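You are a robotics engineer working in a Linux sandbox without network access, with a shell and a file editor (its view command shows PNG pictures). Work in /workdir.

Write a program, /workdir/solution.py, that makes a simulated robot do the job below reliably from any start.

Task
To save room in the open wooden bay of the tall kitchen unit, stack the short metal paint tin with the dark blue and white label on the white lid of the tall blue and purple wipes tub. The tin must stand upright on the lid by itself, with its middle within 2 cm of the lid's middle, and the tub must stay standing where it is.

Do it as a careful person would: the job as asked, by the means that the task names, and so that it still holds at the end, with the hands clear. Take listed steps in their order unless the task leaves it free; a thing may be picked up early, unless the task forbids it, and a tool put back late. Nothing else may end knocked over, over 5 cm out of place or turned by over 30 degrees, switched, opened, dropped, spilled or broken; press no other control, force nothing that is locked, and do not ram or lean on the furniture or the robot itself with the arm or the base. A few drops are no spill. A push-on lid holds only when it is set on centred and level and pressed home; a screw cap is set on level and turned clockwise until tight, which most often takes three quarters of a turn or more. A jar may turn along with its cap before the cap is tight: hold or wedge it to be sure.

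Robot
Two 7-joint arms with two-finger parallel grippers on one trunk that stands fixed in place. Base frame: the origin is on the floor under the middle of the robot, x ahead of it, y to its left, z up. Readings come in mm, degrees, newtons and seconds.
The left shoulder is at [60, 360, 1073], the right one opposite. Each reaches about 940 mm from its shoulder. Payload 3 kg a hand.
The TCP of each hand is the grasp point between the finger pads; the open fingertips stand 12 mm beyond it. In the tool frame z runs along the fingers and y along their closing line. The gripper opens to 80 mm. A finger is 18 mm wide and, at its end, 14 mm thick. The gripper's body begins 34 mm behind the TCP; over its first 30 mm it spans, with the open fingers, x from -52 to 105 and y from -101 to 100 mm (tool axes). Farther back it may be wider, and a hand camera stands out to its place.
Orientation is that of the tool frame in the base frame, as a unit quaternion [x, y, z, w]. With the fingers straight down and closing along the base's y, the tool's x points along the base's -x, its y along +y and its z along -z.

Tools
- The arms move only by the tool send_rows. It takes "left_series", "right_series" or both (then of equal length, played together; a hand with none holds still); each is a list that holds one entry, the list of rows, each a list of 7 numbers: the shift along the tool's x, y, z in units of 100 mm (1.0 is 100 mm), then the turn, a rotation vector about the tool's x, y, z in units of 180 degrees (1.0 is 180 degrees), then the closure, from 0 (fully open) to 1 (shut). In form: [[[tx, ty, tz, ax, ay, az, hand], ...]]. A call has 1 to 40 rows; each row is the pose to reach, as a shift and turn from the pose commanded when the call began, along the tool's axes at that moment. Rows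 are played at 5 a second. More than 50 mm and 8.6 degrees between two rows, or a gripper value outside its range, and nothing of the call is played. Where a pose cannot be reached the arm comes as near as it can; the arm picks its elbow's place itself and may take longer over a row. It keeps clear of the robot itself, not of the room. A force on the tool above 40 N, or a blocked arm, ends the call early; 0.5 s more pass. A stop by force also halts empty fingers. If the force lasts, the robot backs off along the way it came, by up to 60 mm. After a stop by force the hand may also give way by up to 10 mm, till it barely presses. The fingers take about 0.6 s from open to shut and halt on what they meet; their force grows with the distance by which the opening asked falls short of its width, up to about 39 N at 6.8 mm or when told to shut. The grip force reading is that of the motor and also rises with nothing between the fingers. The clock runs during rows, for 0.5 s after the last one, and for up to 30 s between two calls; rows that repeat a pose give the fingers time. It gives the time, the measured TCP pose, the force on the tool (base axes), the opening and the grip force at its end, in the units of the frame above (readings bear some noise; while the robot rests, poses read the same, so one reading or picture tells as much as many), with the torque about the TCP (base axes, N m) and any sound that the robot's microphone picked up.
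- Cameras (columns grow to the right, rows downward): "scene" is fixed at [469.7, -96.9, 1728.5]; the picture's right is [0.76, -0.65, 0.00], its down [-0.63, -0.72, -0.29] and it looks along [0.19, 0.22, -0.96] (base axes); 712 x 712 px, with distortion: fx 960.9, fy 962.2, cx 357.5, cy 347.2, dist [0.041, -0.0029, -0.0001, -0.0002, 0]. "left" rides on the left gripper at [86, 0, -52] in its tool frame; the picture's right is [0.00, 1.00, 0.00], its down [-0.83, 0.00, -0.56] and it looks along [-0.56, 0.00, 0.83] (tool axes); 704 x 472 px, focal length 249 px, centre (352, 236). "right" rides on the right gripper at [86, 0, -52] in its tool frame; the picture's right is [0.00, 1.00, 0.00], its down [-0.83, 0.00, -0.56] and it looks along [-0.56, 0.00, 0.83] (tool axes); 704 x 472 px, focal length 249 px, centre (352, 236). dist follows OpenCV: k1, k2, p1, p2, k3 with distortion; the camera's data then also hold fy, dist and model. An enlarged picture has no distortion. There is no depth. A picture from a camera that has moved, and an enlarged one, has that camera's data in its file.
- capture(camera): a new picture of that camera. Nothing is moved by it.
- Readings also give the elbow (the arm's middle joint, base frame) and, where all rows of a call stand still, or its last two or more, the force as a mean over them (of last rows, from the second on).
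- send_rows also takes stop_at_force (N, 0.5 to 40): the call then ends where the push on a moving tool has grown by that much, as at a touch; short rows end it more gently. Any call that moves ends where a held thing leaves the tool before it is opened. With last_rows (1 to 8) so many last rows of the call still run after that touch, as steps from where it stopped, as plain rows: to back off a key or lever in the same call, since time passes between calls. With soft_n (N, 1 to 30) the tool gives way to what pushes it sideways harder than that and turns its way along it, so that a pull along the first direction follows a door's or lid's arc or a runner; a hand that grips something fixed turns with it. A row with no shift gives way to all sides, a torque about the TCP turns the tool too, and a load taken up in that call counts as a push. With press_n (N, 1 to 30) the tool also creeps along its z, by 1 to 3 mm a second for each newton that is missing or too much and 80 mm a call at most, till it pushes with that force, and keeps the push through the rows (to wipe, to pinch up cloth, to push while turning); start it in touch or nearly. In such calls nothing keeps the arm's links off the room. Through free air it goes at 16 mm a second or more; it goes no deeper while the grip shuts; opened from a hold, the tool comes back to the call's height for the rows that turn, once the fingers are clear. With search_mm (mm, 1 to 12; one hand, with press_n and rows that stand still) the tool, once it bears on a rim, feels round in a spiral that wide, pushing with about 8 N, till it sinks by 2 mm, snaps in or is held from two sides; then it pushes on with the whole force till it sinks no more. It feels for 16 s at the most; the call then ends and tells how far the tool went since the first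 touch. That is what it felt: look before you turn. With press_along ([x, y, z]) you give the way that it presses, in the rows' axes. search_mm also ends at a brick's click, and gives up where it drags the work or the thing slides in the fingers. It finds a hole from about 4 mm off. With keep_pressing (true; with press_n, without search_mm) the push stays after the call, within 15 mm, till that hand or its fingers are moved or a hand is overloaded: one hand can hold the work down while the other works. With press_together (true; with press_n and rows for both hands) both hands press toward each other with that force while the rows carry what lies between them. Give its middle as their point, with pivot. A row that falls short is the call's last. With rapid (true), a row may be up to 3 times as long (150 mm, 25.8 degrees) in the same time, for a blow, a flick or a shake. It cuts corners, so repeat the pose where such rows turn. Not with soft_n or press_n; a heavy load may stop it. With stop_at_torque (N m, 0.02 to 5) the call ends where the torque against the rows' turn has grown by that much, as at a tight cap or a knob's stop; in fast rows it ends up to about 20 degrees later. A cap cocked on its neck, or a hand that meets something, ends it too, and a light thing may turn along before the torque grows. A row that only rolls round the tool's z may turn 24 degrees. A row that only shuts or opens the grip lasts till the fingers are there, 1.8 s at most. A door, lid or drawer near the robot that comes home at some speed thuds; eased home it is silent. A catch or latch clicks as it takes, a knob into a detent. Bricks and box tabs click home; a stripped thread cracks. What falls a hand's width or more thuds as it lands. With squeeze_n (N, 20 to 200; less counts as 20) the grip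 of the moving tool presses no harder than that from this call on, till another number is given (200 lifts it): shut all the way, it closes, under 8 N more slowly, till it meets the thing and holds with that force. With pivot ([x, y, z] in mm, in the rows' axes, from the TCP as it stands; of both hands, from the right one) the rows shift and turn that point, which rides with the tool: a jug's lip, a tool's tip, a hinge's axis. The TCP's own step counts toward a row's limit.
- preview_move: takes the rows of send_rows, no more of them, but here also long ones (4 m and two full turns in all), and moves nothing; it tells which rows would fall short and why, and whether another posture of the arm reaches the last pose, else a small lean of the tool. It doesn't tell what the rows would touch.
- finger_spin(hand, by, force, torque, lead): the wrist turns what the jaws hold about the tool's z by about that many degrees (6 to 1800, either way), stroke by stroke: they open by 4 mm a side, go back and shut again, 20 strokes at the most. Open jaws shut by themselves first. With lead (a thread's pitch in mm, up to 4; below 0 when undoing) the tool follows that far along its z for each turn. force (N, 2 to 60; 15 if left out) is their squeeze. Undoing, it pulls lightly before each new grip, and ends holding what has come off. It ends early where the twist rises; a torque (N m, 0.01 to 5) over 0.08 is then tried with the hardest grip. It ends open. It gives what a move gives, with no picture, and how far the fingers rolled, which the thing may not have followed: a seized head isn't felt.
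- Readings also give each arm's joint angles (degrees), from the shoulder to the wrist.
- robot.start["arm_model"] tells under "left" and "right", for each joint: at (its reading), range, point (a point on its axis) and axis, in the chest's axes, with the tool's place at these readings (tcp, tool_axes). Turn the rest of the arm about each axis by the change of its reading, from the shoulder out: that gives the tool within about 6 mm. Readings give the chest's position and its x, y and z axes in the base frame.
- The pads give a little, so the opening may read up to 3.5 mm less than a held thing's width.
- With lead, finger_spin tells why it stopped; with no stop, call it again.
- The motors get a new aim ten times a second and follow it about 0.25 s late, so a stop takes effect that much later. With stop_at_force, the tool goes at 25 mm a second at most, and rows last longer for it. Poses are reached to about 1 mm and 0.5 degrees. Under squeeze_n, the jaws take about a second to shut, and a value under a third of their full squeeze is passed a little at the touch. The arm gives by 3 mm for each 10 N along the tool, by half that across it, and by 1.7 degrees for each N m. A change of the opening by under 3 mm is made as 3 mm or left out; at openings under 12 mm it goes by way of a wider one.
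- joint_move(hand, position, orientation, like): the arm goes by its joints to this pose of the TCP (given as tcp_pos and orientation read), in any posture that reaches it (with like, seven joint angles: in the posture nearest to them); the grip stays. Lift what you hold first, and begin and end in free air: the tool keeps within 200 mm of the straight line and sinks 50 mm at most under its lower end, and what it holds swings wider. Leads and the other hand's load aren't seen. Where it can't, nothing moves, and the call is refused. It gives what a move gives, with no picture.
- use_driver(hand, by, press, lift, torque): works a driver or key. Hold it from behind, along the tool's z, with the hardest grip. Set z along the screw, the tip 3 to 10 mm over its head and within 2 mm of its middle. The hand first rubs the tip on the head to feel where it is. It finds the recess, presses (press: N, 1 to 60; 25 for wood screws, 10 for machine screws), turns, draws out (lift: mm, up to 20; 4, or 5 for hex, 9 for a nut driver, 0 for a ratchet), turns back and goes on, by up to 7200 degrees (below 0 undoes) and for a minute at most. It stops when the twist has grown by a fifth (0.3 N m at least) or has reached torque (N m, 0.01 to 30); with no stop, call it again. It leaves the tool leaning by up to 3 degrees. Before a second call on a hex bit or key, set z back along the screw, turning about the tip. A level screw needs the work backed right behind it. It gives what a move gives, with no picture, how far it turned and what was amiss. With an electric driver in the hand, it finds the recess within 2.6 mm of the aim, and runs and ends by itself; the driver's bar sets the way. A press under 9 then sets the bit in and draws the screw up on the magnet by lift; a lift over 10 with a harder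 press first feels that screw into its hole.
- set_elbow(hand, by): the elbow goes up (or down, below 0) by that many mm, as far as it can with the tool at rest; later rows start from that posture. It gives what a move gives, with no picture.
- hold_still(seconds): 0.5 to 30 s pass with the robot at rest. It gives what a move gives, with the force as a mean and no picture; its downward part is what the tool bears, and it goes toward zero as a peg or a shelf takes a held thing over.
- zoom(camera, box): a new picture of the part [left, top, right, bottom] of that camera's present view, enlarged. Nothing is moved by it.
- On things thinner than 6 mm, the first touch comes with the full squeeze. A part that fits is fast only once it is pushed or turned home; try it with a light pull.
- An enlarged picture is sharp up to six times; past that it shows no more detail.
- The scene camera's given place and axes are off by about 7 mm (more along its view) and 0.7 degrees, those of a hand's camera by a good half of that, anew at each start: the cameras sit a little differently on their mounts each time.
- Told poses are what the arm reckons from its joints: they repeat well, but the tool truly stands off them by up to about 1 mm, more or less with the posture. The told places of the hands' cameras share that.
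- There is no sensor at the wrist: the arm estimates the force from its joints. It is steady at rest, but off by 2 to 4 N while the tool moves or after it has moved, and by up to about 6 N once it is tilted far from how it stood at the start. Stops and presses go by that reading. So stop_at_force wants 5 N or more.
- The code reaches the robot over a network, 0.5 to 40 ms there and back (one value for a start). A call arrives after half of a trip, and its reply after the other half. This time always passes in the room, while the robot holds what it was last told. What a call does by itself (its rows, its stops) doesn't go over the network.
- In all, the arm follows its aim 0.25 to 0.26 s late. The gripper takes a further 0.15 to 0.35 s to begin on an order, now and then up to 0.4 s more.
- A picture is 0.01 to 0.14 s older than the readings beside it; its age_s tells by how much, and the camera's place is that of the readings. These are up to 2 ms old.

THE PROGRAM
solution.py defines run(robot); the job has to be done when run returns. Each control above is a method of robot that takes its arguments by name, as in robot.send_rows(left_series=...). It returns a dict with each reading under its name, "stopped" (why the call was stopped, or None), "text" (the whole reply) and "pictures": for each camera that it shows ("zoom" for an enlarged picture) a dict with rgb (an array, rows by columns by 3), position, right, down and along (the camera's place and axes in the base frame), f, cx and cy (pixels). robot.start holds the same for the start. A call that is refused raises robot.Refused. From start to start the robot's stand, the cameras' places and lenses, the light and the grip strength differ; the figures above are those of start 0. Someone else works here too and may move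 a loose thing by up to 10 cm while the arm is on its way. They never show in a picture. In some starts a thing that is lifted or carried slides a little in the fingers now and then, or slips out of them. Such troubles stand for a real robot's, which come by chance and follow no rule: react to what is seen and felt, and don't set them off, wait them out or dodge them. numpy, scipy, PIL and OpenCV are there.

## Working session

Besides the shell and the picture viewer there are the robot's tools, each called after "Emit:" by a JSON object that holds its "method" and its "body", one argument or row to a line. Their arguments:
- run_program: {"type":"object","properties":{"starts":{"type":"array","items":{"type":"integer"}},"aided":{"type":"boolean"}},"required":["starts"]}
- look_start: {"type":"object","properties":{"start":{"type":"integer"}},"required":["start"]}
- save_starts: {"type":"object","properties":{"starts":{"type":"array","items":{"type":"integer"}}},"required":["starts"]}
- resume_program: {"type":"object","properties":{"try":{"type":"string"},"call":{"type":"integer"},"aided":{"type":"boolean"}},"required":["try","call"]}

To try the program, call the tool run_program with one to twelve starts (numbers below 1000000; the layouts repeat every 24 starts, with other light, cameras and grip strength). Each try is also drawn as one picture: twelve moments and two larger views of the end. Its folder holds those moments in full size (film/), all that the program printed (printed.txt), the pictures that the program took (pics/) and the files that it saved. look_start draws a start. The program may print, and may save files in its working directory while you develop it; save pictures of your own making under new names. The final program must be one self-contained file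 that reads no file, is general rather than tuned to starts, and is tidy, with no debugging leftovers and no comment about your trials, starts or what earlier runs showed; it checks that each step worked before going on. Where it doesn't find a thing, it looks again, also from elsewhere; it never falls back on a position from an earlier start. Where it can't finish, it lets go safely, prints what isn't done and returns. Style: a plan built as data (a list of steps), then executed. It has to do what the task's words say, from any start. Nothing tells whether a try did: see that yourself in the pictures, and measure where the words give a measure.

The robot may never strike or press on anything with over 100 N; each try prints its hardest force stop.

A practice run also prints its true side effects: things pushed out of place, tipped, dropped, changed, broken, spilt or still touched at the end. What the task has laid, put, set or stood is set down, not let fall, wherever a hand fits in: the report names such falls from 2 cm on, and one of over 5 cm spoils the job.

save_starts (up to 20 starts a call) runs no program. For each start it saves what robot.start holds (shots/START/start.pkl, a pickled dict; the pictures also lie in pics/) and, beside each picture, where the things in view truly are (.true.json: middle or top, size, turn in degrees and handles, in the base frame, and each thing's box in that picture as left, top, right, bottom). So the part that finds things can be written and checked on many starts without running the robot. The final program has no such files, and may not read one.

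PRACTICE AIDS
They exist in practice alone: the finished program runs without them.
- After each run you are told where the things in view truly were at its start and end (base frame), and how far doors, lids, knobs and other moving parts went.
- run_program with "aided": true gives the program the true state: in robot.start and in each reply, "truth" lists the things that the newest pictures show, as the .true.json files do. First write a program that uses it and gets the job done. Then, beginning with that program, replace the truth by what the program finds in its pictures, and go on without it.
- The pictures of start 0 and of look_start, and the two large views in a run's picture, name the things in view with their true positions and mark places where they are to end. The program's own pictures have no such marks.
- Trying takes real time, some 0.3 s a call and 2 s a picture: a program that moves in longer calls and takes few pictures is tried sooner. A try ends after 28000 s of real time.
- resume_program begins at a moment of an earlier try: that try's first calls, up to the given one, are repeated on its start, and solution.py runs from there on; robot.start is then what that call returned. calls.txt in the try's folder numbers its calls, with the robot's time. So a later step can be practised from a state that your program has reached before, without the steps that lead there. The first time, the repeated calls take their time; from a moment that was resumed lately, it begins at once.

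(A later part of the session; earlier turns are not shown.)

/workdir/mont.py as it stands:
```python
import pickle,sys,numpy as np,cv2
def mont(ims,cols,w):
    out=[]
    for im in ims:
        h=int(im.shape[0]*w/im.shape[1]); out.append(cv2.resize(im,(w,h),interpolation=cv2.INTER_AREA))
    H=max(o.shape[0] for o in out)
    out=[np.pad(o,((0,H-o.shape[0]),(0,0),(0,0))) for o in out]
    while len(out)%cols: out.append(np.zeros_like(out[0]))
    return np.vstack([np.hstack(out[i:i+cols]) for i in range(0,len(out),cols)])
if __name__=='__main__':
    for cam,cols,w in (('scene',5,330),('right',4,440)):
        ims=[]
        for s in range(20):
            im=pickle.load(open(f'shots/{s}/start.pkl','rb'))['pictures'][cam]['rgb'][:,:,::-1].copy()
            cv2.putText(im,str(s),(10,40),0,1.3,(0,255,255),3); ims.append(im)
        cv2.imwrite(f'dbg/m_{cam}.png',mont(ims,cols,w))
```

View /workdir/dbg/m_scene.png

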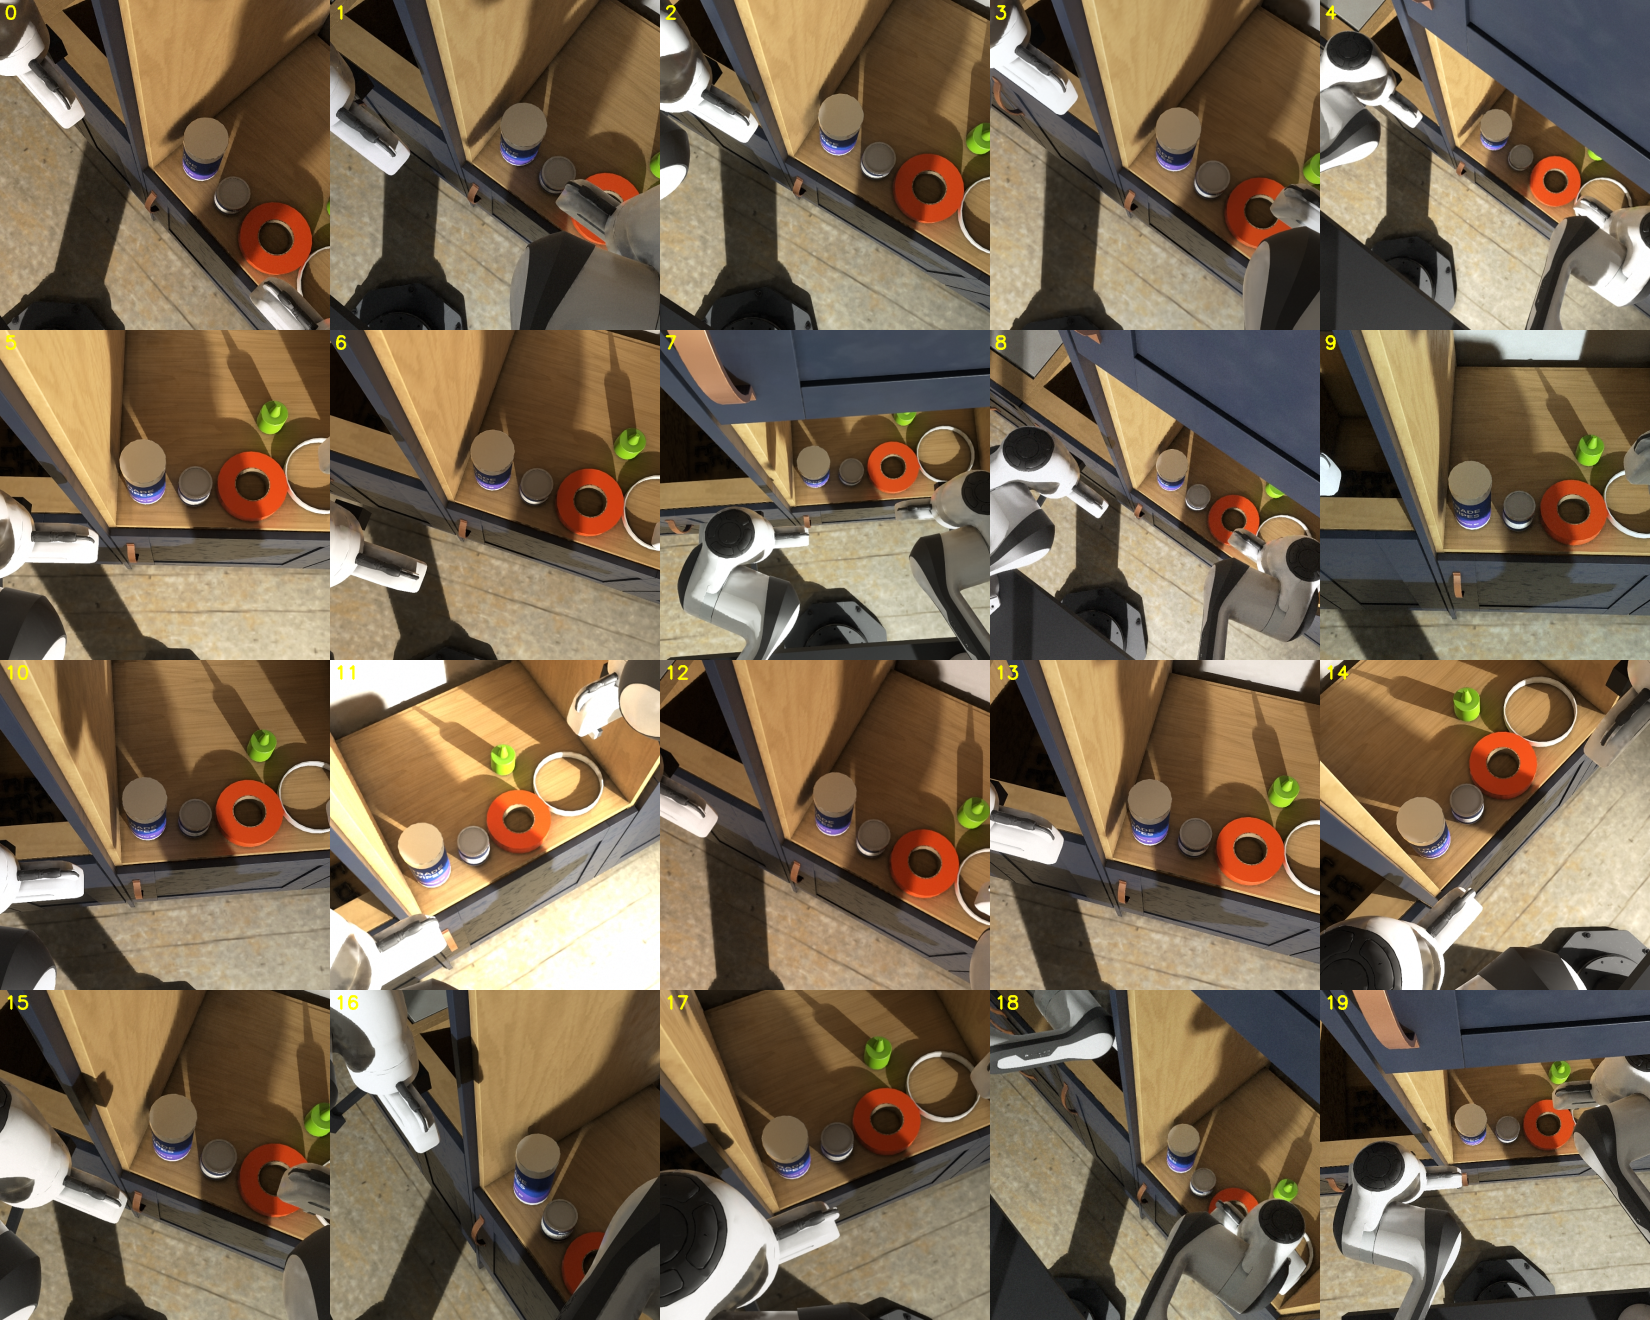

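View /workdir/dbg/m_right.png

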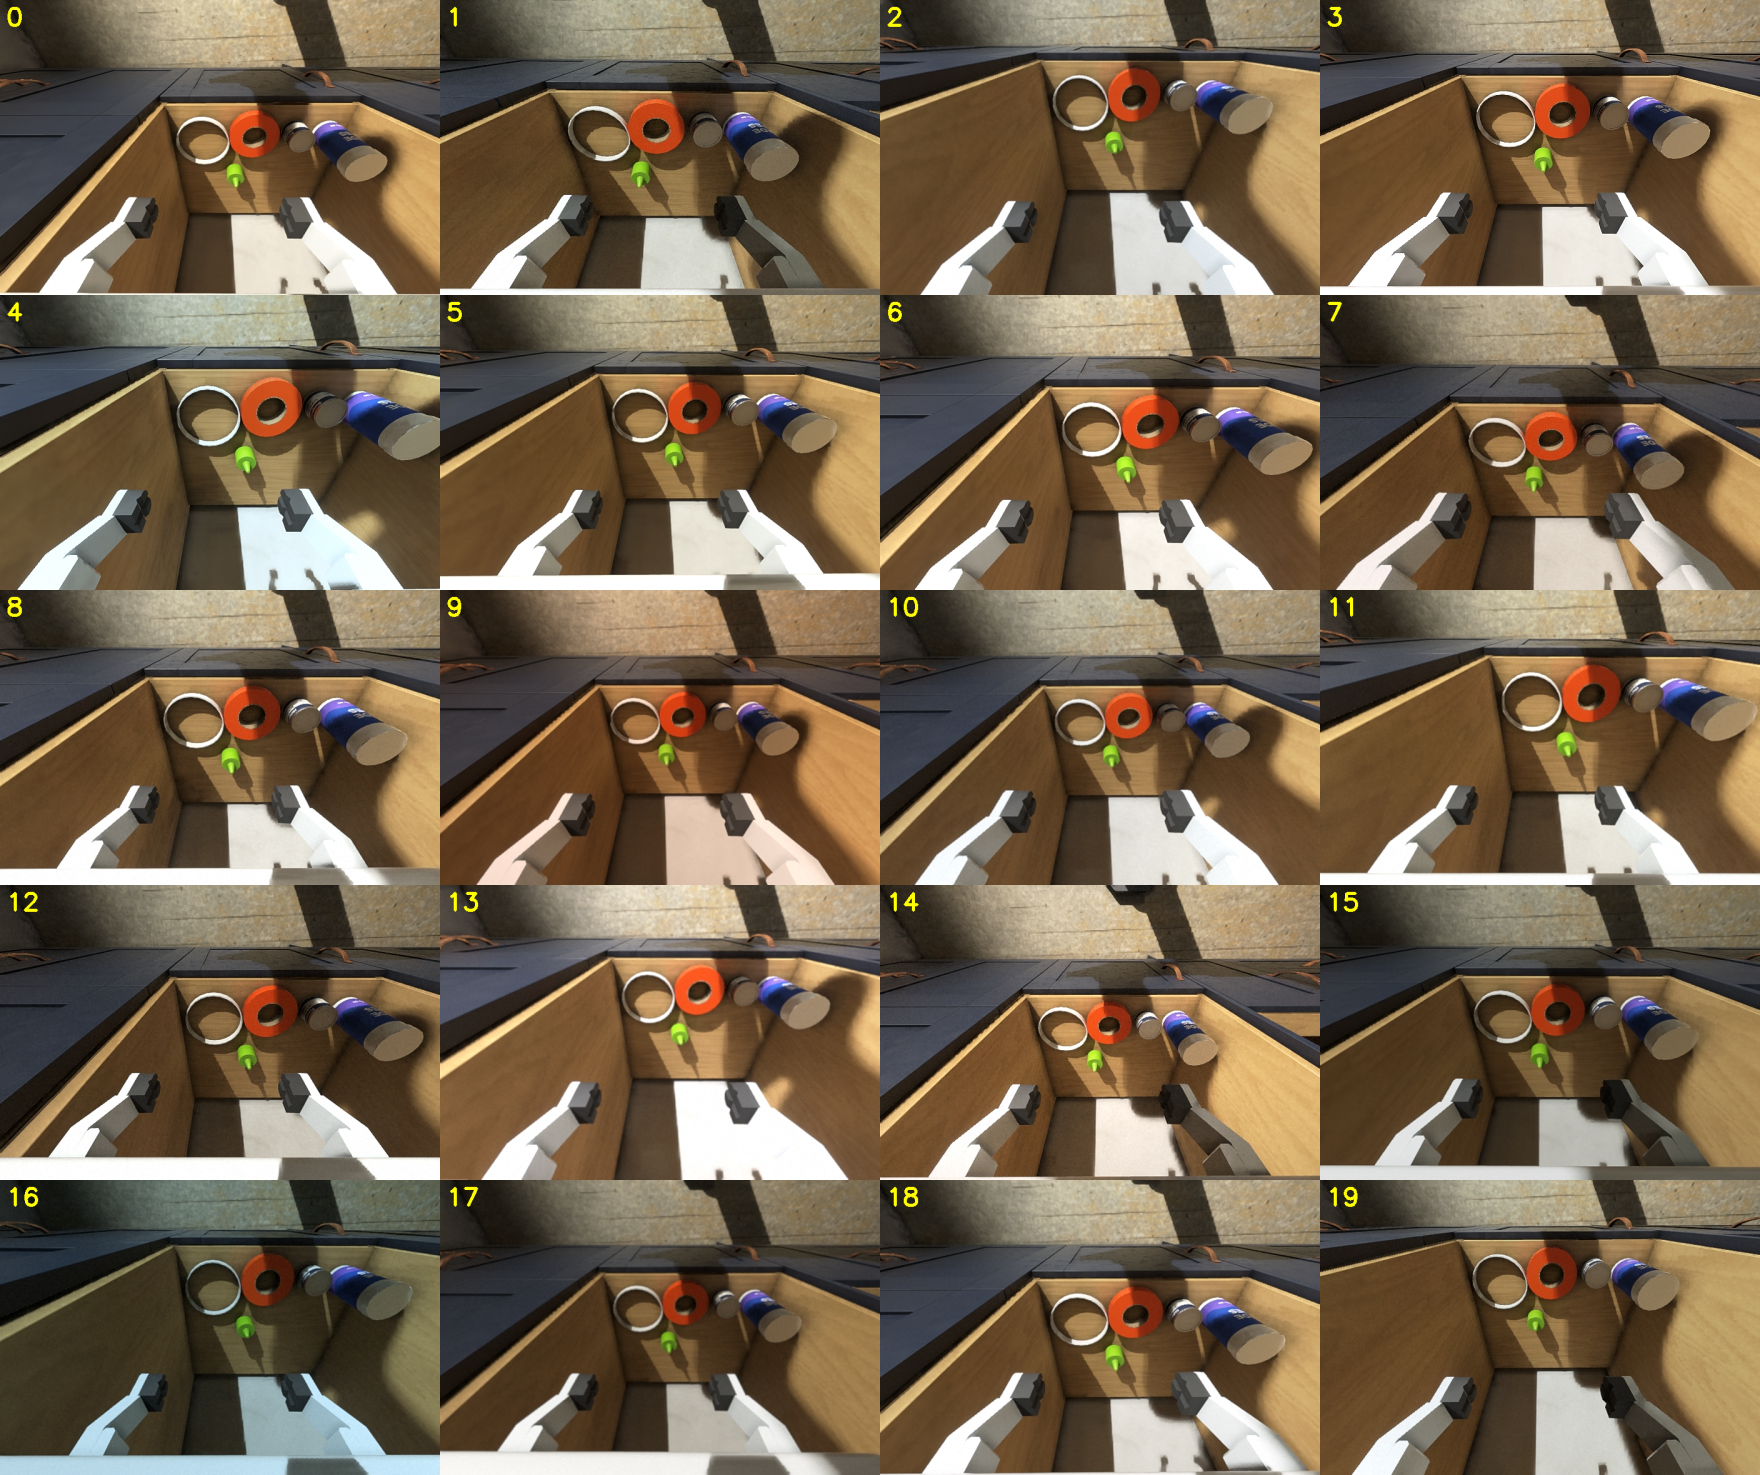

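```bash
cd /workdir; cat > geo.py <<'E'
import pickle,numpy as np,cv2
from scipy.spatial.transform import Rotation as R
def ray(p,u,v):
    if 'dist' in p:
        K=np.array([[p['f'],0,p['cx']],[0,p['fy'],p['cy']],[0,0,1]])
        x,y=cv2.undistortPoints(np.array([[[u,v]]],float),K,p['dist'])[0,0]
    else: x,y=(u-p['cx'])/p['f'],(v-p['cy'])/p['f']
    return p['along']+x*p['right']+y*p['down']
def hit(p,u,v,z,ax=2):
    r=ray(p,u,v); return p['position']+r*(z-p['position'][ax])/r[ax]
if __name__=='__main__':
    np.set_printoptions(precision=2,suppress=True)
    d=pickle.load(open('shots/0/start.pkl','rb'))['pictures']
    print(hit(d['scene'],331,362,750),hit(d['scene'],680,73,750),hit(d['right'],268,167,750),hit(d['right'],302,340,750))
    d=pickle.load(open('shots/7/start.pkl','rb'))['pictures']
    print('top',hit(d['scene'],400,188,590,0))
    for s in range(12):
        d=pickle.load(open(f'shots/{s}/start.pkl','rb'))
        p=d['pictures']['right']; M=R.from_quat(d['right_orientation']).as_matrix()
        print(s,M.T@(p['position']-d['right_tcp_pos']),M.T@p['along'],M.T@p['right'],d['right_orientation'],d['right_joint angles'],d['chest position'])
    ims=[]
    for s in (0,1,12,16):
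        d=pickle.load(open(f'shots/{s}/start.pkl','rb'))
        ims.append(cv2.resize(d['pictures']['right']['rgb'][295:420,150:560,::-1],None,fx=2.5,fy=2.5,interpolation=cv2.INTER_CUBIC))
    cv2.imwrite('dbg/a.png',np.vstack(ims))
E
python3 geo.py
```

```text
[629.75 130.87 750.  ] [1158.39  130.71  750.  ] [ 625.37 -404.37  750.  ] [1151.61 -402.11  750.  ]
top [ 590.    -25.11 1501.03]
0 [ 85.9   0.6 -52.4] [-0.56  0.    0.83] [0. 1. 0.] [0.0, 1.0, 0.0, 0.0] [6.6, -8.5, 5.1, 118.2, 0.8, 70.3, 11.3] [-0.0, -0.0, 1072.8]
1 [ 87.4   -0.37 -52.3 ] [-0.56  0.    0.83] [0. 1. 0.] [0.001, 1.0, 0.0, 0.0] [12.8, -5.0, 5.2, 120.5, 0.5, 64.5, 17.8] [-0.1, 0.1, 1072.9]
2 [ 87.2   -1.15 -52.23] [-0.56 -0.    0.83] [0. 1. 0.] [0.002, 1.0, 0.0, -0.001] [6.7, 1.2, 4.3, 99.4, -0.1, 79.5, 11.2] [-0.1, 0.1, 1072.8]
3 [ 87.8   0.  -52.3] [-0.56  0.    0.83] [ 0.  1. -0.] [0.0, 1.0, 0.0, 0.0] [9.5, 5.8, 4.8, 102.1, -0.5, 72.1, 14.4] [-0.0, 0.0, 1072.9]
4 [ 87.3    0.63 -52.3 ] [-0.56  0.    0.83] [0. 1. 0.] [0.001, 1.0, 0.0, 0.0] [1.1, -3.6, 1.4, 118.2, 0.1, 65.4, 2.6] [0.0, 0.0, 1073.0]
5 [ 86.9   0.6 -52.4] [-0.56  0.    0.83] [-0.  1. -0.] [0.0, 1.0, 0.0, 0.0] [6.3, -4.9, 5.2, 113.1, 0.5, 71.8, 11.4] [0.0, 0.1, 1072.9]
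6 [ 85.3   -0.86 -52.27] [-0.56 -0.    0.83] [-0.  1.  0.] [-0.002, 1.0, -0.001, 0.001] [5.6, -1.0, 1.8, 114.0, -0.1, 67.0, 7.2] [-0.1, 0.1, 1072.9]
7 [ 86.8  -1.  -52.6] [-0.56 -0.    0.83] [-0.  1. -0.] [0.0, 1.0, 0.0, 0.0] [5.8, -17.1, 9.3, 131.0, 3.0, 66.0, 13.5] [0.0, 0.2, 1073.0]
8 [ 86.1   0.8 -52.4] [-0.56 -0.    0.83] [0. 1. 0.] [0.0, 1.0, 0.0, 0.0] [7.7, -5.5, 5.5, 120.4, 0.6, 65.1, 12.8] [-0.0, -0.1, 1072.9]
9 [ 85.6    0.97 -52.5 ] [-0.56 -0.    0.83] [-0.  1.  0.] [-0.001, 1.0, 0.0, 0.0] [9.4, -5.9, 5.1, 107.3, 0.5, 78.6, 14.3] [-0.2, 0.0, 1073.1]
10 [ 87.2   0.8 -52.3] [-0.56 -0.    0.83] [-0.  1.  0.] [0.0, 1.0, 0.0, 0.0] [3.6, -17.1, 4.1, 120.8, 1.2, 76.3, 7.2] [-0.0, -0.1, 1073.0]
11 [ 86.8   -0.43 -52.4 ] [-0.56 -0.    0.83] [-0.  1.  0.] [-0.001, 1.0, 0.0, 0.0] [5.2, -0.2, 2.0, 109.8, 0.0, 70.4, 7.2] [0.1, 0.0, 1073.0]
```

View /workdir/dbg/a.png

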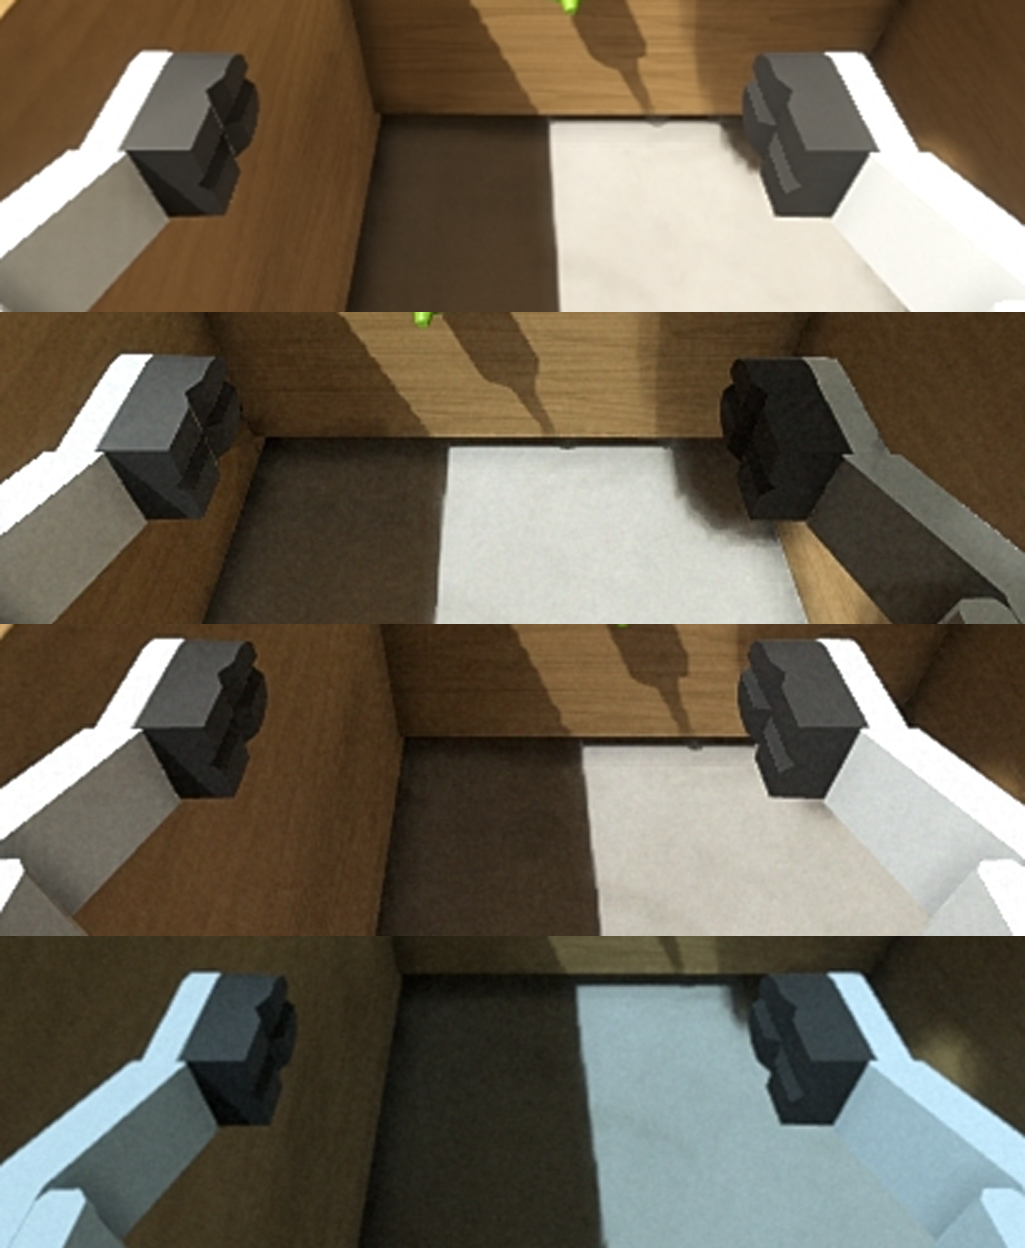

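```bash
cd /workdir; cat > solution.py <<'E'
import pickle
import numpy as np
from scipy.spatial.transform import Rotation as R

def orient(az, lean):
    a, l = np.radians([az, lean])
    d = np.array([np.cos(a), np.sin(a), 0]); up = np.array([0, 0, 1.])
    z = -(up*np.cos(l) + d*np.sin(l)); x = d*np.cos(l) - up*np.sin(l)
    return np.column_stack([x, np.cross(z, x), z])

def run(robot):
    st = {'r': robot.start, 'g': 0.0, 'T': {}}
    log = []
    def note(tag, r):
        st['r'] = {**st['r'], **r}
        for t in (r.get('truth') or {}).get('things', []) if isinstance(r.get('truth'), dict) else r.get('truth') or []:
            st['T'][t['name']] = t
        q = st['r']
        print(tag, q['time'], q['right_tcp_pos'], q['right_ft_force'], q['right_ft_torque'], q['right_grip_width'], q['right_grasp_force'], r['stopped'], list(r.get('pictures', {})), q['right_joint angles'], q['right_elbow'],
              [(t['centre'], t['tilt']) for n, t in st['T'].items() if 'tin' in n or 'tub' in n])
        log.append((tag, r))
    def move(tag, p, M, g=None, step=30, **kw):
        p0 = np.array(st['r']['right_tcp_pos']); M0 = R.from_quat(st['r']['right_orientation']).as_matrix()
        t = M0.T@(np.array(p)-p0); w = R.from_matrix(M0.T@M).as_rotvec()
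        n = int(max(1, np.ceil(np.linalg.norm(t)/step), np.ceil(np.degrees(np.linalg.norm(w))/7)))
        if g is not None: st['g'] = g
        rows = [[*(t*k/n/100), *(w*k/n/np.pi), st['g']] for k in range(1, n+1)]
        r = robot.send_rows(right_series=[[list(map(float, x)) for x in rows]], **kw); note(tag, r); return r
    def cap(tag, cams=('right', 'scene')):
        for c in cams: note(tag+'_'+c, robot.capture(camera=c))
    note('start', robot.start)
    tin = lambda: np.array(st['T']['touch up paint tin']['centre'])
    tub = lambda: np.array(st['T']['wipes tub']['centre'])
    M = orient(-90, 18)
    move('survey', tin()+[-20, -50, 230], M); cap('survey')
    print(log[-1][1]['text']); print(log[-3][1]['text'])
    move('hover', tin()+[0, -15, 90], M); cap('hover')
    move('near', tin()+[0, -5, 62], M); cap('near')
    move('down', tin()+[0, 0, 18], M, stop_at_force=8); cap('down')
    move('shut', tin()+[0, 0, 18], M, g=1); cap('shut')
    note('still', robot.hold_still(seconds=0.5))
    p = np.array(st['r']['right_tcp_pos'])
    move('lift1', p+[0, 0, 12], M); cap('lift1')
    note('still', robot.hold_still(seconds=0.5))
    move('lift2', p+[0, 0, 188], M); cap('lift2', ('right', 'scene', 'left'))
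    off = np.array(st['r']['right_tcp_pos'])-tin()
    if np.linalg.norm(off) < 50:
        move('over', tub()+off+[0, 0, 85+36+15], M); cap('over')
        move('set', tub()+off+[0, 0, 85+36-6], M, step=2, stop_at_force=5); cap('set')
        print(log[-3][1]['text'])
        p = np.array(st['r']['right_tcp_pos'])
        move('open', p, M, g=0); cap('open')
        move('up', p-M[:, 2]*70, M); cap('up')
        move('away', p+[-20, -100, 130], M); cap('away', ('right', 'scene', 'left'))
    for tag, r in log:
        if 'sound' in r['text'] or r['stopped']: print('##', tag, r['stopped'], [l for l in r['text'].split('\n') if 'sound' in l])
    pickle.dump(log, open('log.pkl', 'wb'))
E
```

```text
(no output)
```

Emit:
{"method": "run_program", "body": {
  "starts": [0],
  "aided": true
}}

```text
start 0: the program ran to its end; ended at 22 s after 40 calls; force stops 0; side effects: none; picture: runs/003_start0/film.png
truly, at the start (base frame, mm): touch up paint tin middle [710.0, -25.0, 786.0], turned 0.0 degrees; wipes tub middle [720.0, 80.0, 835.0], turned -110.0 degrees; tape roll middle [720.0, -150.0, 766.0], turned 0.0 degrees; edging coil middle [750.0, -310.0, 760.0], turned 0.0 degrees
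truly, at the end (base frame, mm): touch up paint tin middle [720.0, 81.0, 956.0], turned 0.0 degrees; wipes tub middle [720.0, 80.0, 835.0], turned -110.0 degrees; tape roll middle [720.0, -150.0, 766.0], turned 0.0 degrees; mitre glue pot middle [880.0, -200.0, 792.0], turned 0.0 degrees
truly, parts that move: oven base door turns from 0 (shut) to 105 (open) degrees: 0 at the start, 0 to 0 on the way, 0 at the end
stopped in row 11 (right hand): the force on the tool changed by as much as was asked; the commanded pose now lies on the row's line, as far along as the tool got
open 19.6 [719.7, 80.4, 974.5] [-0.9, -0.7, 1.3] [0.11, -0.28, 0.05] 80.1 0.0 None [] [21.8, 47.5, 14.0, 65.8, 6.4, 58.6, -62.4] [318.9, -235.0, 1227.0] [([720.0, 81.0, 956.0], 0), ([720.0, 80.0, 835.0], 0)]
open_right 19.6 [719.7, 80.4, 974.5] [-0.9, -0.7, 1.3] [0.11, -0.28, 0.05] 80.1 0.0 None ['right'] [21.8, 47.5, 14.0, 65.8, 6.4, 58.6, -62.4] [318.9, -235.0, 1227.0] [([720.0, 81.0, 956.0], 0), ([720.0, 80.0, 835.0], 0)]
open_scene 19.6 [719.7, 80.4, 974.5] [-0.9, -0.7, 1.3] [0.11, -0.28, 0.05] 80.1 0.0 None ['scene'] [21.8, 47.5, 14.0, 65.8, 6.4, 58.6, -62.4] [318.9, -235.0, 1227.0] [([720.0, 81.0, 956.0], 0), ([720.0, 80.0, 835.0], 0)]
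up 20.9 [718.7, 59.1, 1040.9] [-0.3, 0.5, 0.0] [0.12, -0.17, 0.0] 80.1 0.0 None [] [20.0, 41.5, 14.3, 66.3, 6.6, 63.7, -62.0] [306.0, -249.0, 1257.3] [([720.0, 81.0, 956.0], 0), ([720.0, 80.0, 835.0], 0)]
up_right 20.9 [718.7, 59.1, 1040.9] [-0.3, 0.5, 0.0] [0.12, -0.17, 0.0] 80.1 0.0 None ['right'] [20.0, 41.5, 14.3, 66.3, 6.6, 63.7, -62.0] [306.0, -249.0, 1257.3] [([720.0, 81.0, 956.0], 0), ([720.0, 80.0, 835.0], 0)]
up_scene 20.9 [718.7, 59.1, 1040.9] [-0.3, 0.5, 0.0] [0.12, -0.17, 0.0] 80.1 0.0 None ['scene'] [20.0, 41.5, 14.3, 66.3, 6.6, 63.7, -62.0] [306.0, -249.0, 1257.3] [([720.0, 81.0, 956.0], 0), ([720.0, 80.0, 835.0], 0)]
away 22.2 [700.0, -19.6, 1104.2] [-0.1, 1.2, 0.6] [0.09, -0.15, 0.0] 80.1 0.2 None [] [12.7, 28.0, 15.1, 78.5, 10.1, 66.9, -67.7] [267.8, -291.1, 1315.1] [([720.0, 81.0, 956.0], 0), ([720.0, 80.0, 835.0], 0)]
away_right 22.2 [700.0, -19.6, 1104.2] [-0.1, 1.2, 0.6] [0.09, -0.15, 0.0] 80.1 0.2 None ['right'] [12.7, 28.0, 15.1, 78.5, 10.1, 66.9, -67.7] [267.8, -291.1, 1315.1] [([720.0, 81.0, 956.0], 0), ([720.0, 80.0, 835.0], 0)]
away_scene 22.2 [700.0, -19.6, 1104.2] [-0.1, 1.2, 0.6] [0.09, -0.15, 0.0] 80.1 0.2 None ['scene'] [12.7, 28.0, 15.1, 78.5, 10.1, 66.9, -67.7] [267.8, -291.1, 1315.1] [([720.0, 81.0, 956.0], 0), ([720.0, 80.0, 835.0], 0)]
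away_left 22.2 [700.0, -19.6, 1104.2] [-0.1, 1.2, 0.6] [0.09, -0.15, 0.0] 80.1 0.2 None ['left'] [12.7, 28.0, 15.1, 78.5, 10.1, 66.9, -67.7] [267.8, -291.1, 1315.1] [([720.0, 81.0, 956.0], 0), ([720.0, 80.0, 835.0], 0)]
## set stopped in row 11 (right hand): the force on the tool changed by as much as was asked; the commanded pose now lies on the row's line, as far along as the tool got []
```

```bash
cd /workdir; ls runs runs/003_start0 runs/003_start0/film; grep -v '_scene\|_right \|_left ' runs/003_start0/printed.txt | cut -c1-260 | grep -v '^left\|^right\|^chest'
```

```text
runs:
003_start0

runs/003_start0:
calls.txt
film
film.png
log.pkl
pics
printed.txt
solution.py

runs/003_start0/film:
00_0s.png
01_3s.png
02_5s.png
03_8s.png
04_10s.png
05_11s.png
06_14s.png
07_16s.png
08_18s.png
09_21s.png
10_22s.png
11_22s.png
start 0.0 [561.4, -253.7, 1138.4] [0.0, 0.0, 0.0] [0.0, 0.0, 0.0] 80.1 0.0 None ['scene', 'right', 'left'] [6.6, -8.5, 5.1, 118.2, 0.8, 70.3, 11.3] [94.2, -348.9, 1398.2] [([710.0, -25.0, 786.0], 0), ([720.0, 80.0, 835.0], 0)]
survey 3.4 [690.0, -74.8, 1016.2] [-0.6, 0.2, 1.6] [0.02, -0.27, 0.0] 80.1 0.1 None [] [8.4, 25.3, 14.6, 95.2, 12.7, 54.3, -75.8] [262.2, -309.0, 1325.0] [([710.0, -25.0, 786.0], 0), ([720.0, 80.0, 835.0], 0)]
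taken
time: 3.4
hover 4.9 [710.1, -39.4, 877.1] [-0.7, 0.2, 0.8] [0.16, -0.19, -0.09] 80.1 0.0 None [] [11.7, 41.8, 14.4, 90.4, 10.8, 42.4, -75.7] [320.0, -284.9, 1254.9] [([710.0, -25.0, 786.0], 0), ([720.0, 80.0, 835.0], 0)]
near 5.8 [709.9, -30.3, 847.3] [0.7, -0.7, 1.1] [0.16, -0.1, 0.08] 80.1 0.0 None [] [12.6, 45.3, 14.3, 89.0, 10.4, 40.1, -75.5] [329.9, -278.9, 1237.9] [([710.0, -25.0, 786.0], 0), ([720.0, 80.0, 835.0], 0)]
down 8.1 [710.2, -25.0, 803.5] [0.2, -1.1, 1.2] [-0.01, -0.07, 0.11] 80.1 0.1 None [] [13.3, 50.5, 14.2, 87.0, 9.9, 36.9, -75.8] [342.0, -272.8, 1211.9] [([710.0, -25.0, 786.0], 0), ([720.0, 80.0, 835.0], 0)]
shut 9.7 [709.1, -25.2, 804.0] [0.6, -0.4, 0.1] [0.03, -0.21, 0.05] 70.0 39.1 None [] [13.5, 50.2, 14.0, 87.6, 9.8, 36.5, -75.2] [341.0, -272.0, 1214.0] [([709.0, -25.0, 786.0], 0), ([720.0, 80.0, 835.0], 0)]
still 10.8 [709.0, -25.2, 804.0] [-0.2, -1.0, 0.5] [0.14, -0.22, 0.04] 70.0 39.2 None [] [13.6, 50.2, 14.0, 87.6, 9.8, 36.5, -75.2] [341.0, -272.0, 1214.0] [([709.0, -25.0, 786.0], 0), ([720.0, 80.0, 835.0], 0)]
lift1 11.4 [709.0, -24.7, 815.0] [-0.6, -0.8, -3.4] [0.25, -0.03, 0.04] 70.0 39.3 None [] [13.4, 48.9, 14.2, 87.9, 9.6, 37.5, -75.3] [337.9, -272.8, 1220.2] [([709.0, -25.0, 797.0], 0), ([720.0, 80.0, 835.0], 0)]
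still 12.5 [709.3, -25.0, 815.9] [-0.5, -0.5, -3.1] [0.3, 0.01, 0.05] 70.0 39.0 None [] [13.3, 48.9, 14.2, 87.9, 9.7, 37.5, -75.3] [337.9, -272.8, 1220.2] [([709.0, -25.0, 798.0], 0), ([720.0, 80.0, 835.0], 0)]
lift2 14.3 [709.4, -24.7, 992.3] [-1.2, 0.2, -3.3] [0.14, -0.06, 0.08] 70.0 38.7 None [] [13.0, 33.5, 14.0, 86.2, 10.6, 54.1, -71.6] [290.1, -286.2, 1292.0] [([709.0, -25.0, 974.0], 0), ([720.0, 80.0, 835.0], 0)]
over 15.7 [720.9, 80.1, 988.8] [-1.5, -0.6, -3.1] [0.12, -0.22, -0.07] 70.0 38.9 None [] [22.1, 46.9, 13.7, 64.6, 6.1, 60.1, -62.0] [317.1, -235.2, 1231.1] [([721.0, 80.0, 971.0], 0), ([720.0, 80.0, 835.0], 0)]
set 18.4 [719.7, 80.4, 974.4] [-1.0, -0.8, -0.5] [0.09, -0.29, 0.04] 70.0 39.4 stopped in row 11 (right hand): the force on the tool changed by as much as was asked; the commanded pose now lies on the row's line, as far along as the tool got [] [21.8, 47.5, 14
time: 18.4
stopped in row 11 (right hand): the force on the tool changed by as much as was asked; the commanded pose now lies on the row's line, as far along as the tool got
open 19.6 [719.7, 80.4, 974.5] [-0.9, -0.7, 1.3] [0.11, -0.28, 0.05] 80.1 0.0 None [] [21.8, 47.5, 14.0, 65.8, 6.4, 58.6, -62.4] [318.9, -235.0, 1227.0] [([720.0, 81.0, 956.0], 0), ([720.0, 80.0, 835.0], 0)]
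up 20.9 [718.7, 59.1, 1040.9] [-0.3, 0.5, 0.0] [0.12, -0.17, 0.0] 80.1 0.0 None [] [20.0, 41.5, 14.3, 66.3, 6.6, 63.7, -62.0] [306.0, -249.0, 1257.3] [([720.0, 81.0, 956.0], 0), ([720.0, 80.0, 835.0], 0)]
away 22.2 [700.0, -19.6, 1104.2] [-0.1, 1.2, 0.6] [0.09, -0.15, 0.0] 80.1 0.2 None [] [12.7, 28.0, 15.1, 78.5, 10.1, 66.9, -67.7] [267.8, -291.1, 1315.1] [([720.0, 81.0, 956.0], 0), ([720.0, 80.0, 835.0], 0)]
## set stopped in row 11 (right hand): the force on the tool changed by as much as was asked; the commanded pose now lies on the row's line, as far along as the tool got []
```

View /workdir/runs/003_start0/film.png

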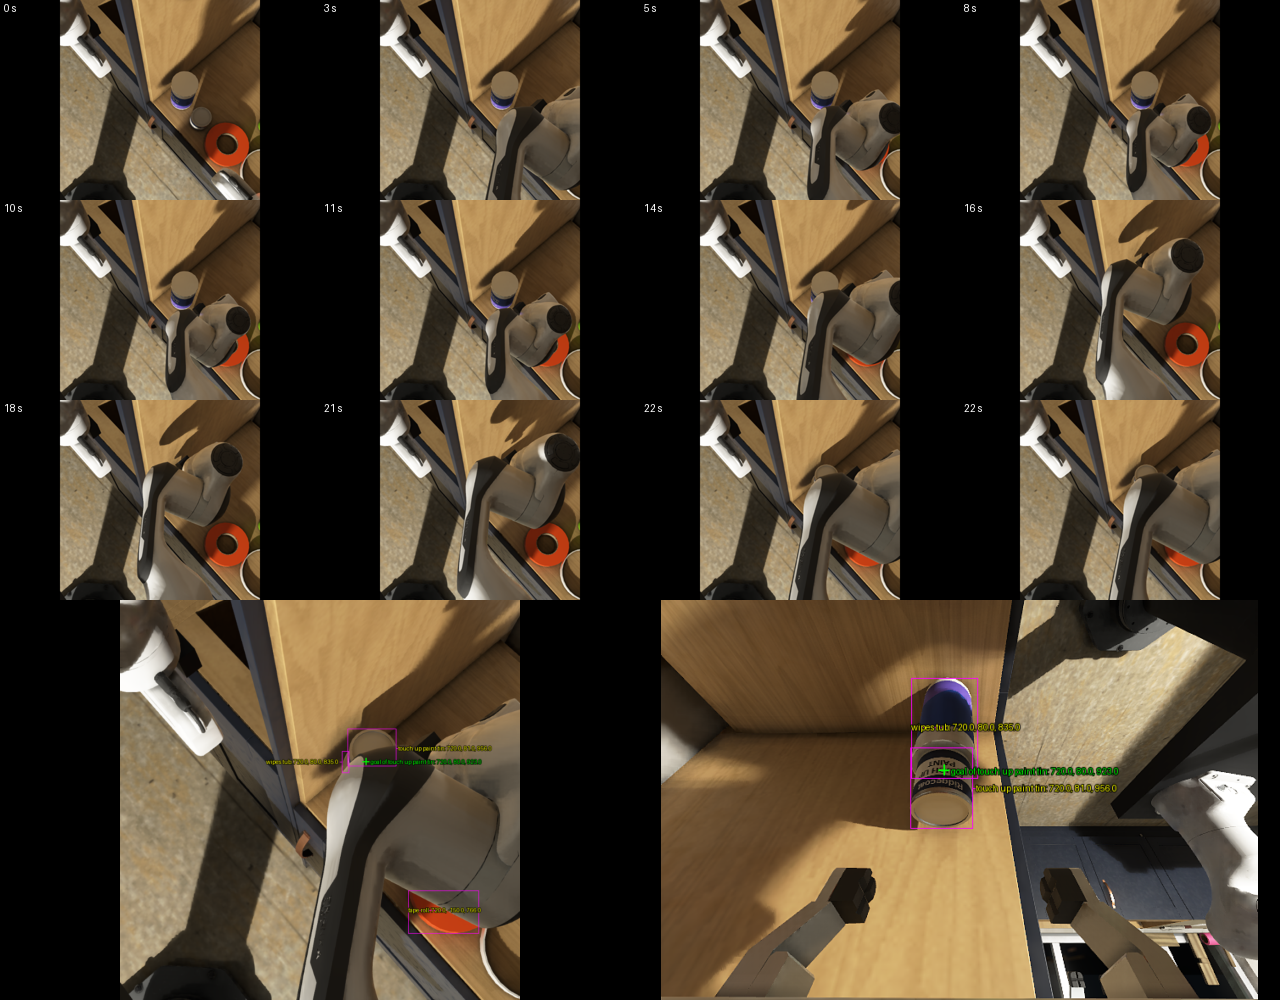

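```bash
cd /workdir; cat > showlog.py <<'E'
import pickle,sys,cv2
from mont import mont
log=pickle.load(open(sys.argv[1]+'/log.pkl','rb'))
want=sys.argv[2].split(',')
ims=[]
for tag,r in log:
    for c,p in r.get('pictures',{}).items():
        if tag in want:
            im=p['rgb'][:,:,::-1].copy(); cv2.putText(im,tag,(10,30),0,.8,(0,255,255),2); ims.append(im)
cv2.imwrite('dbg/a.png',mont(ims,int(sys.argv[3]),int(sys.argv[4])))
E
python3 showlog.py runs/003_start0 survey_right,hover_right,near_right,shut_right,lift2_right,over_right,up_right,lift2_left 2 704
```

```text
(no output)
```

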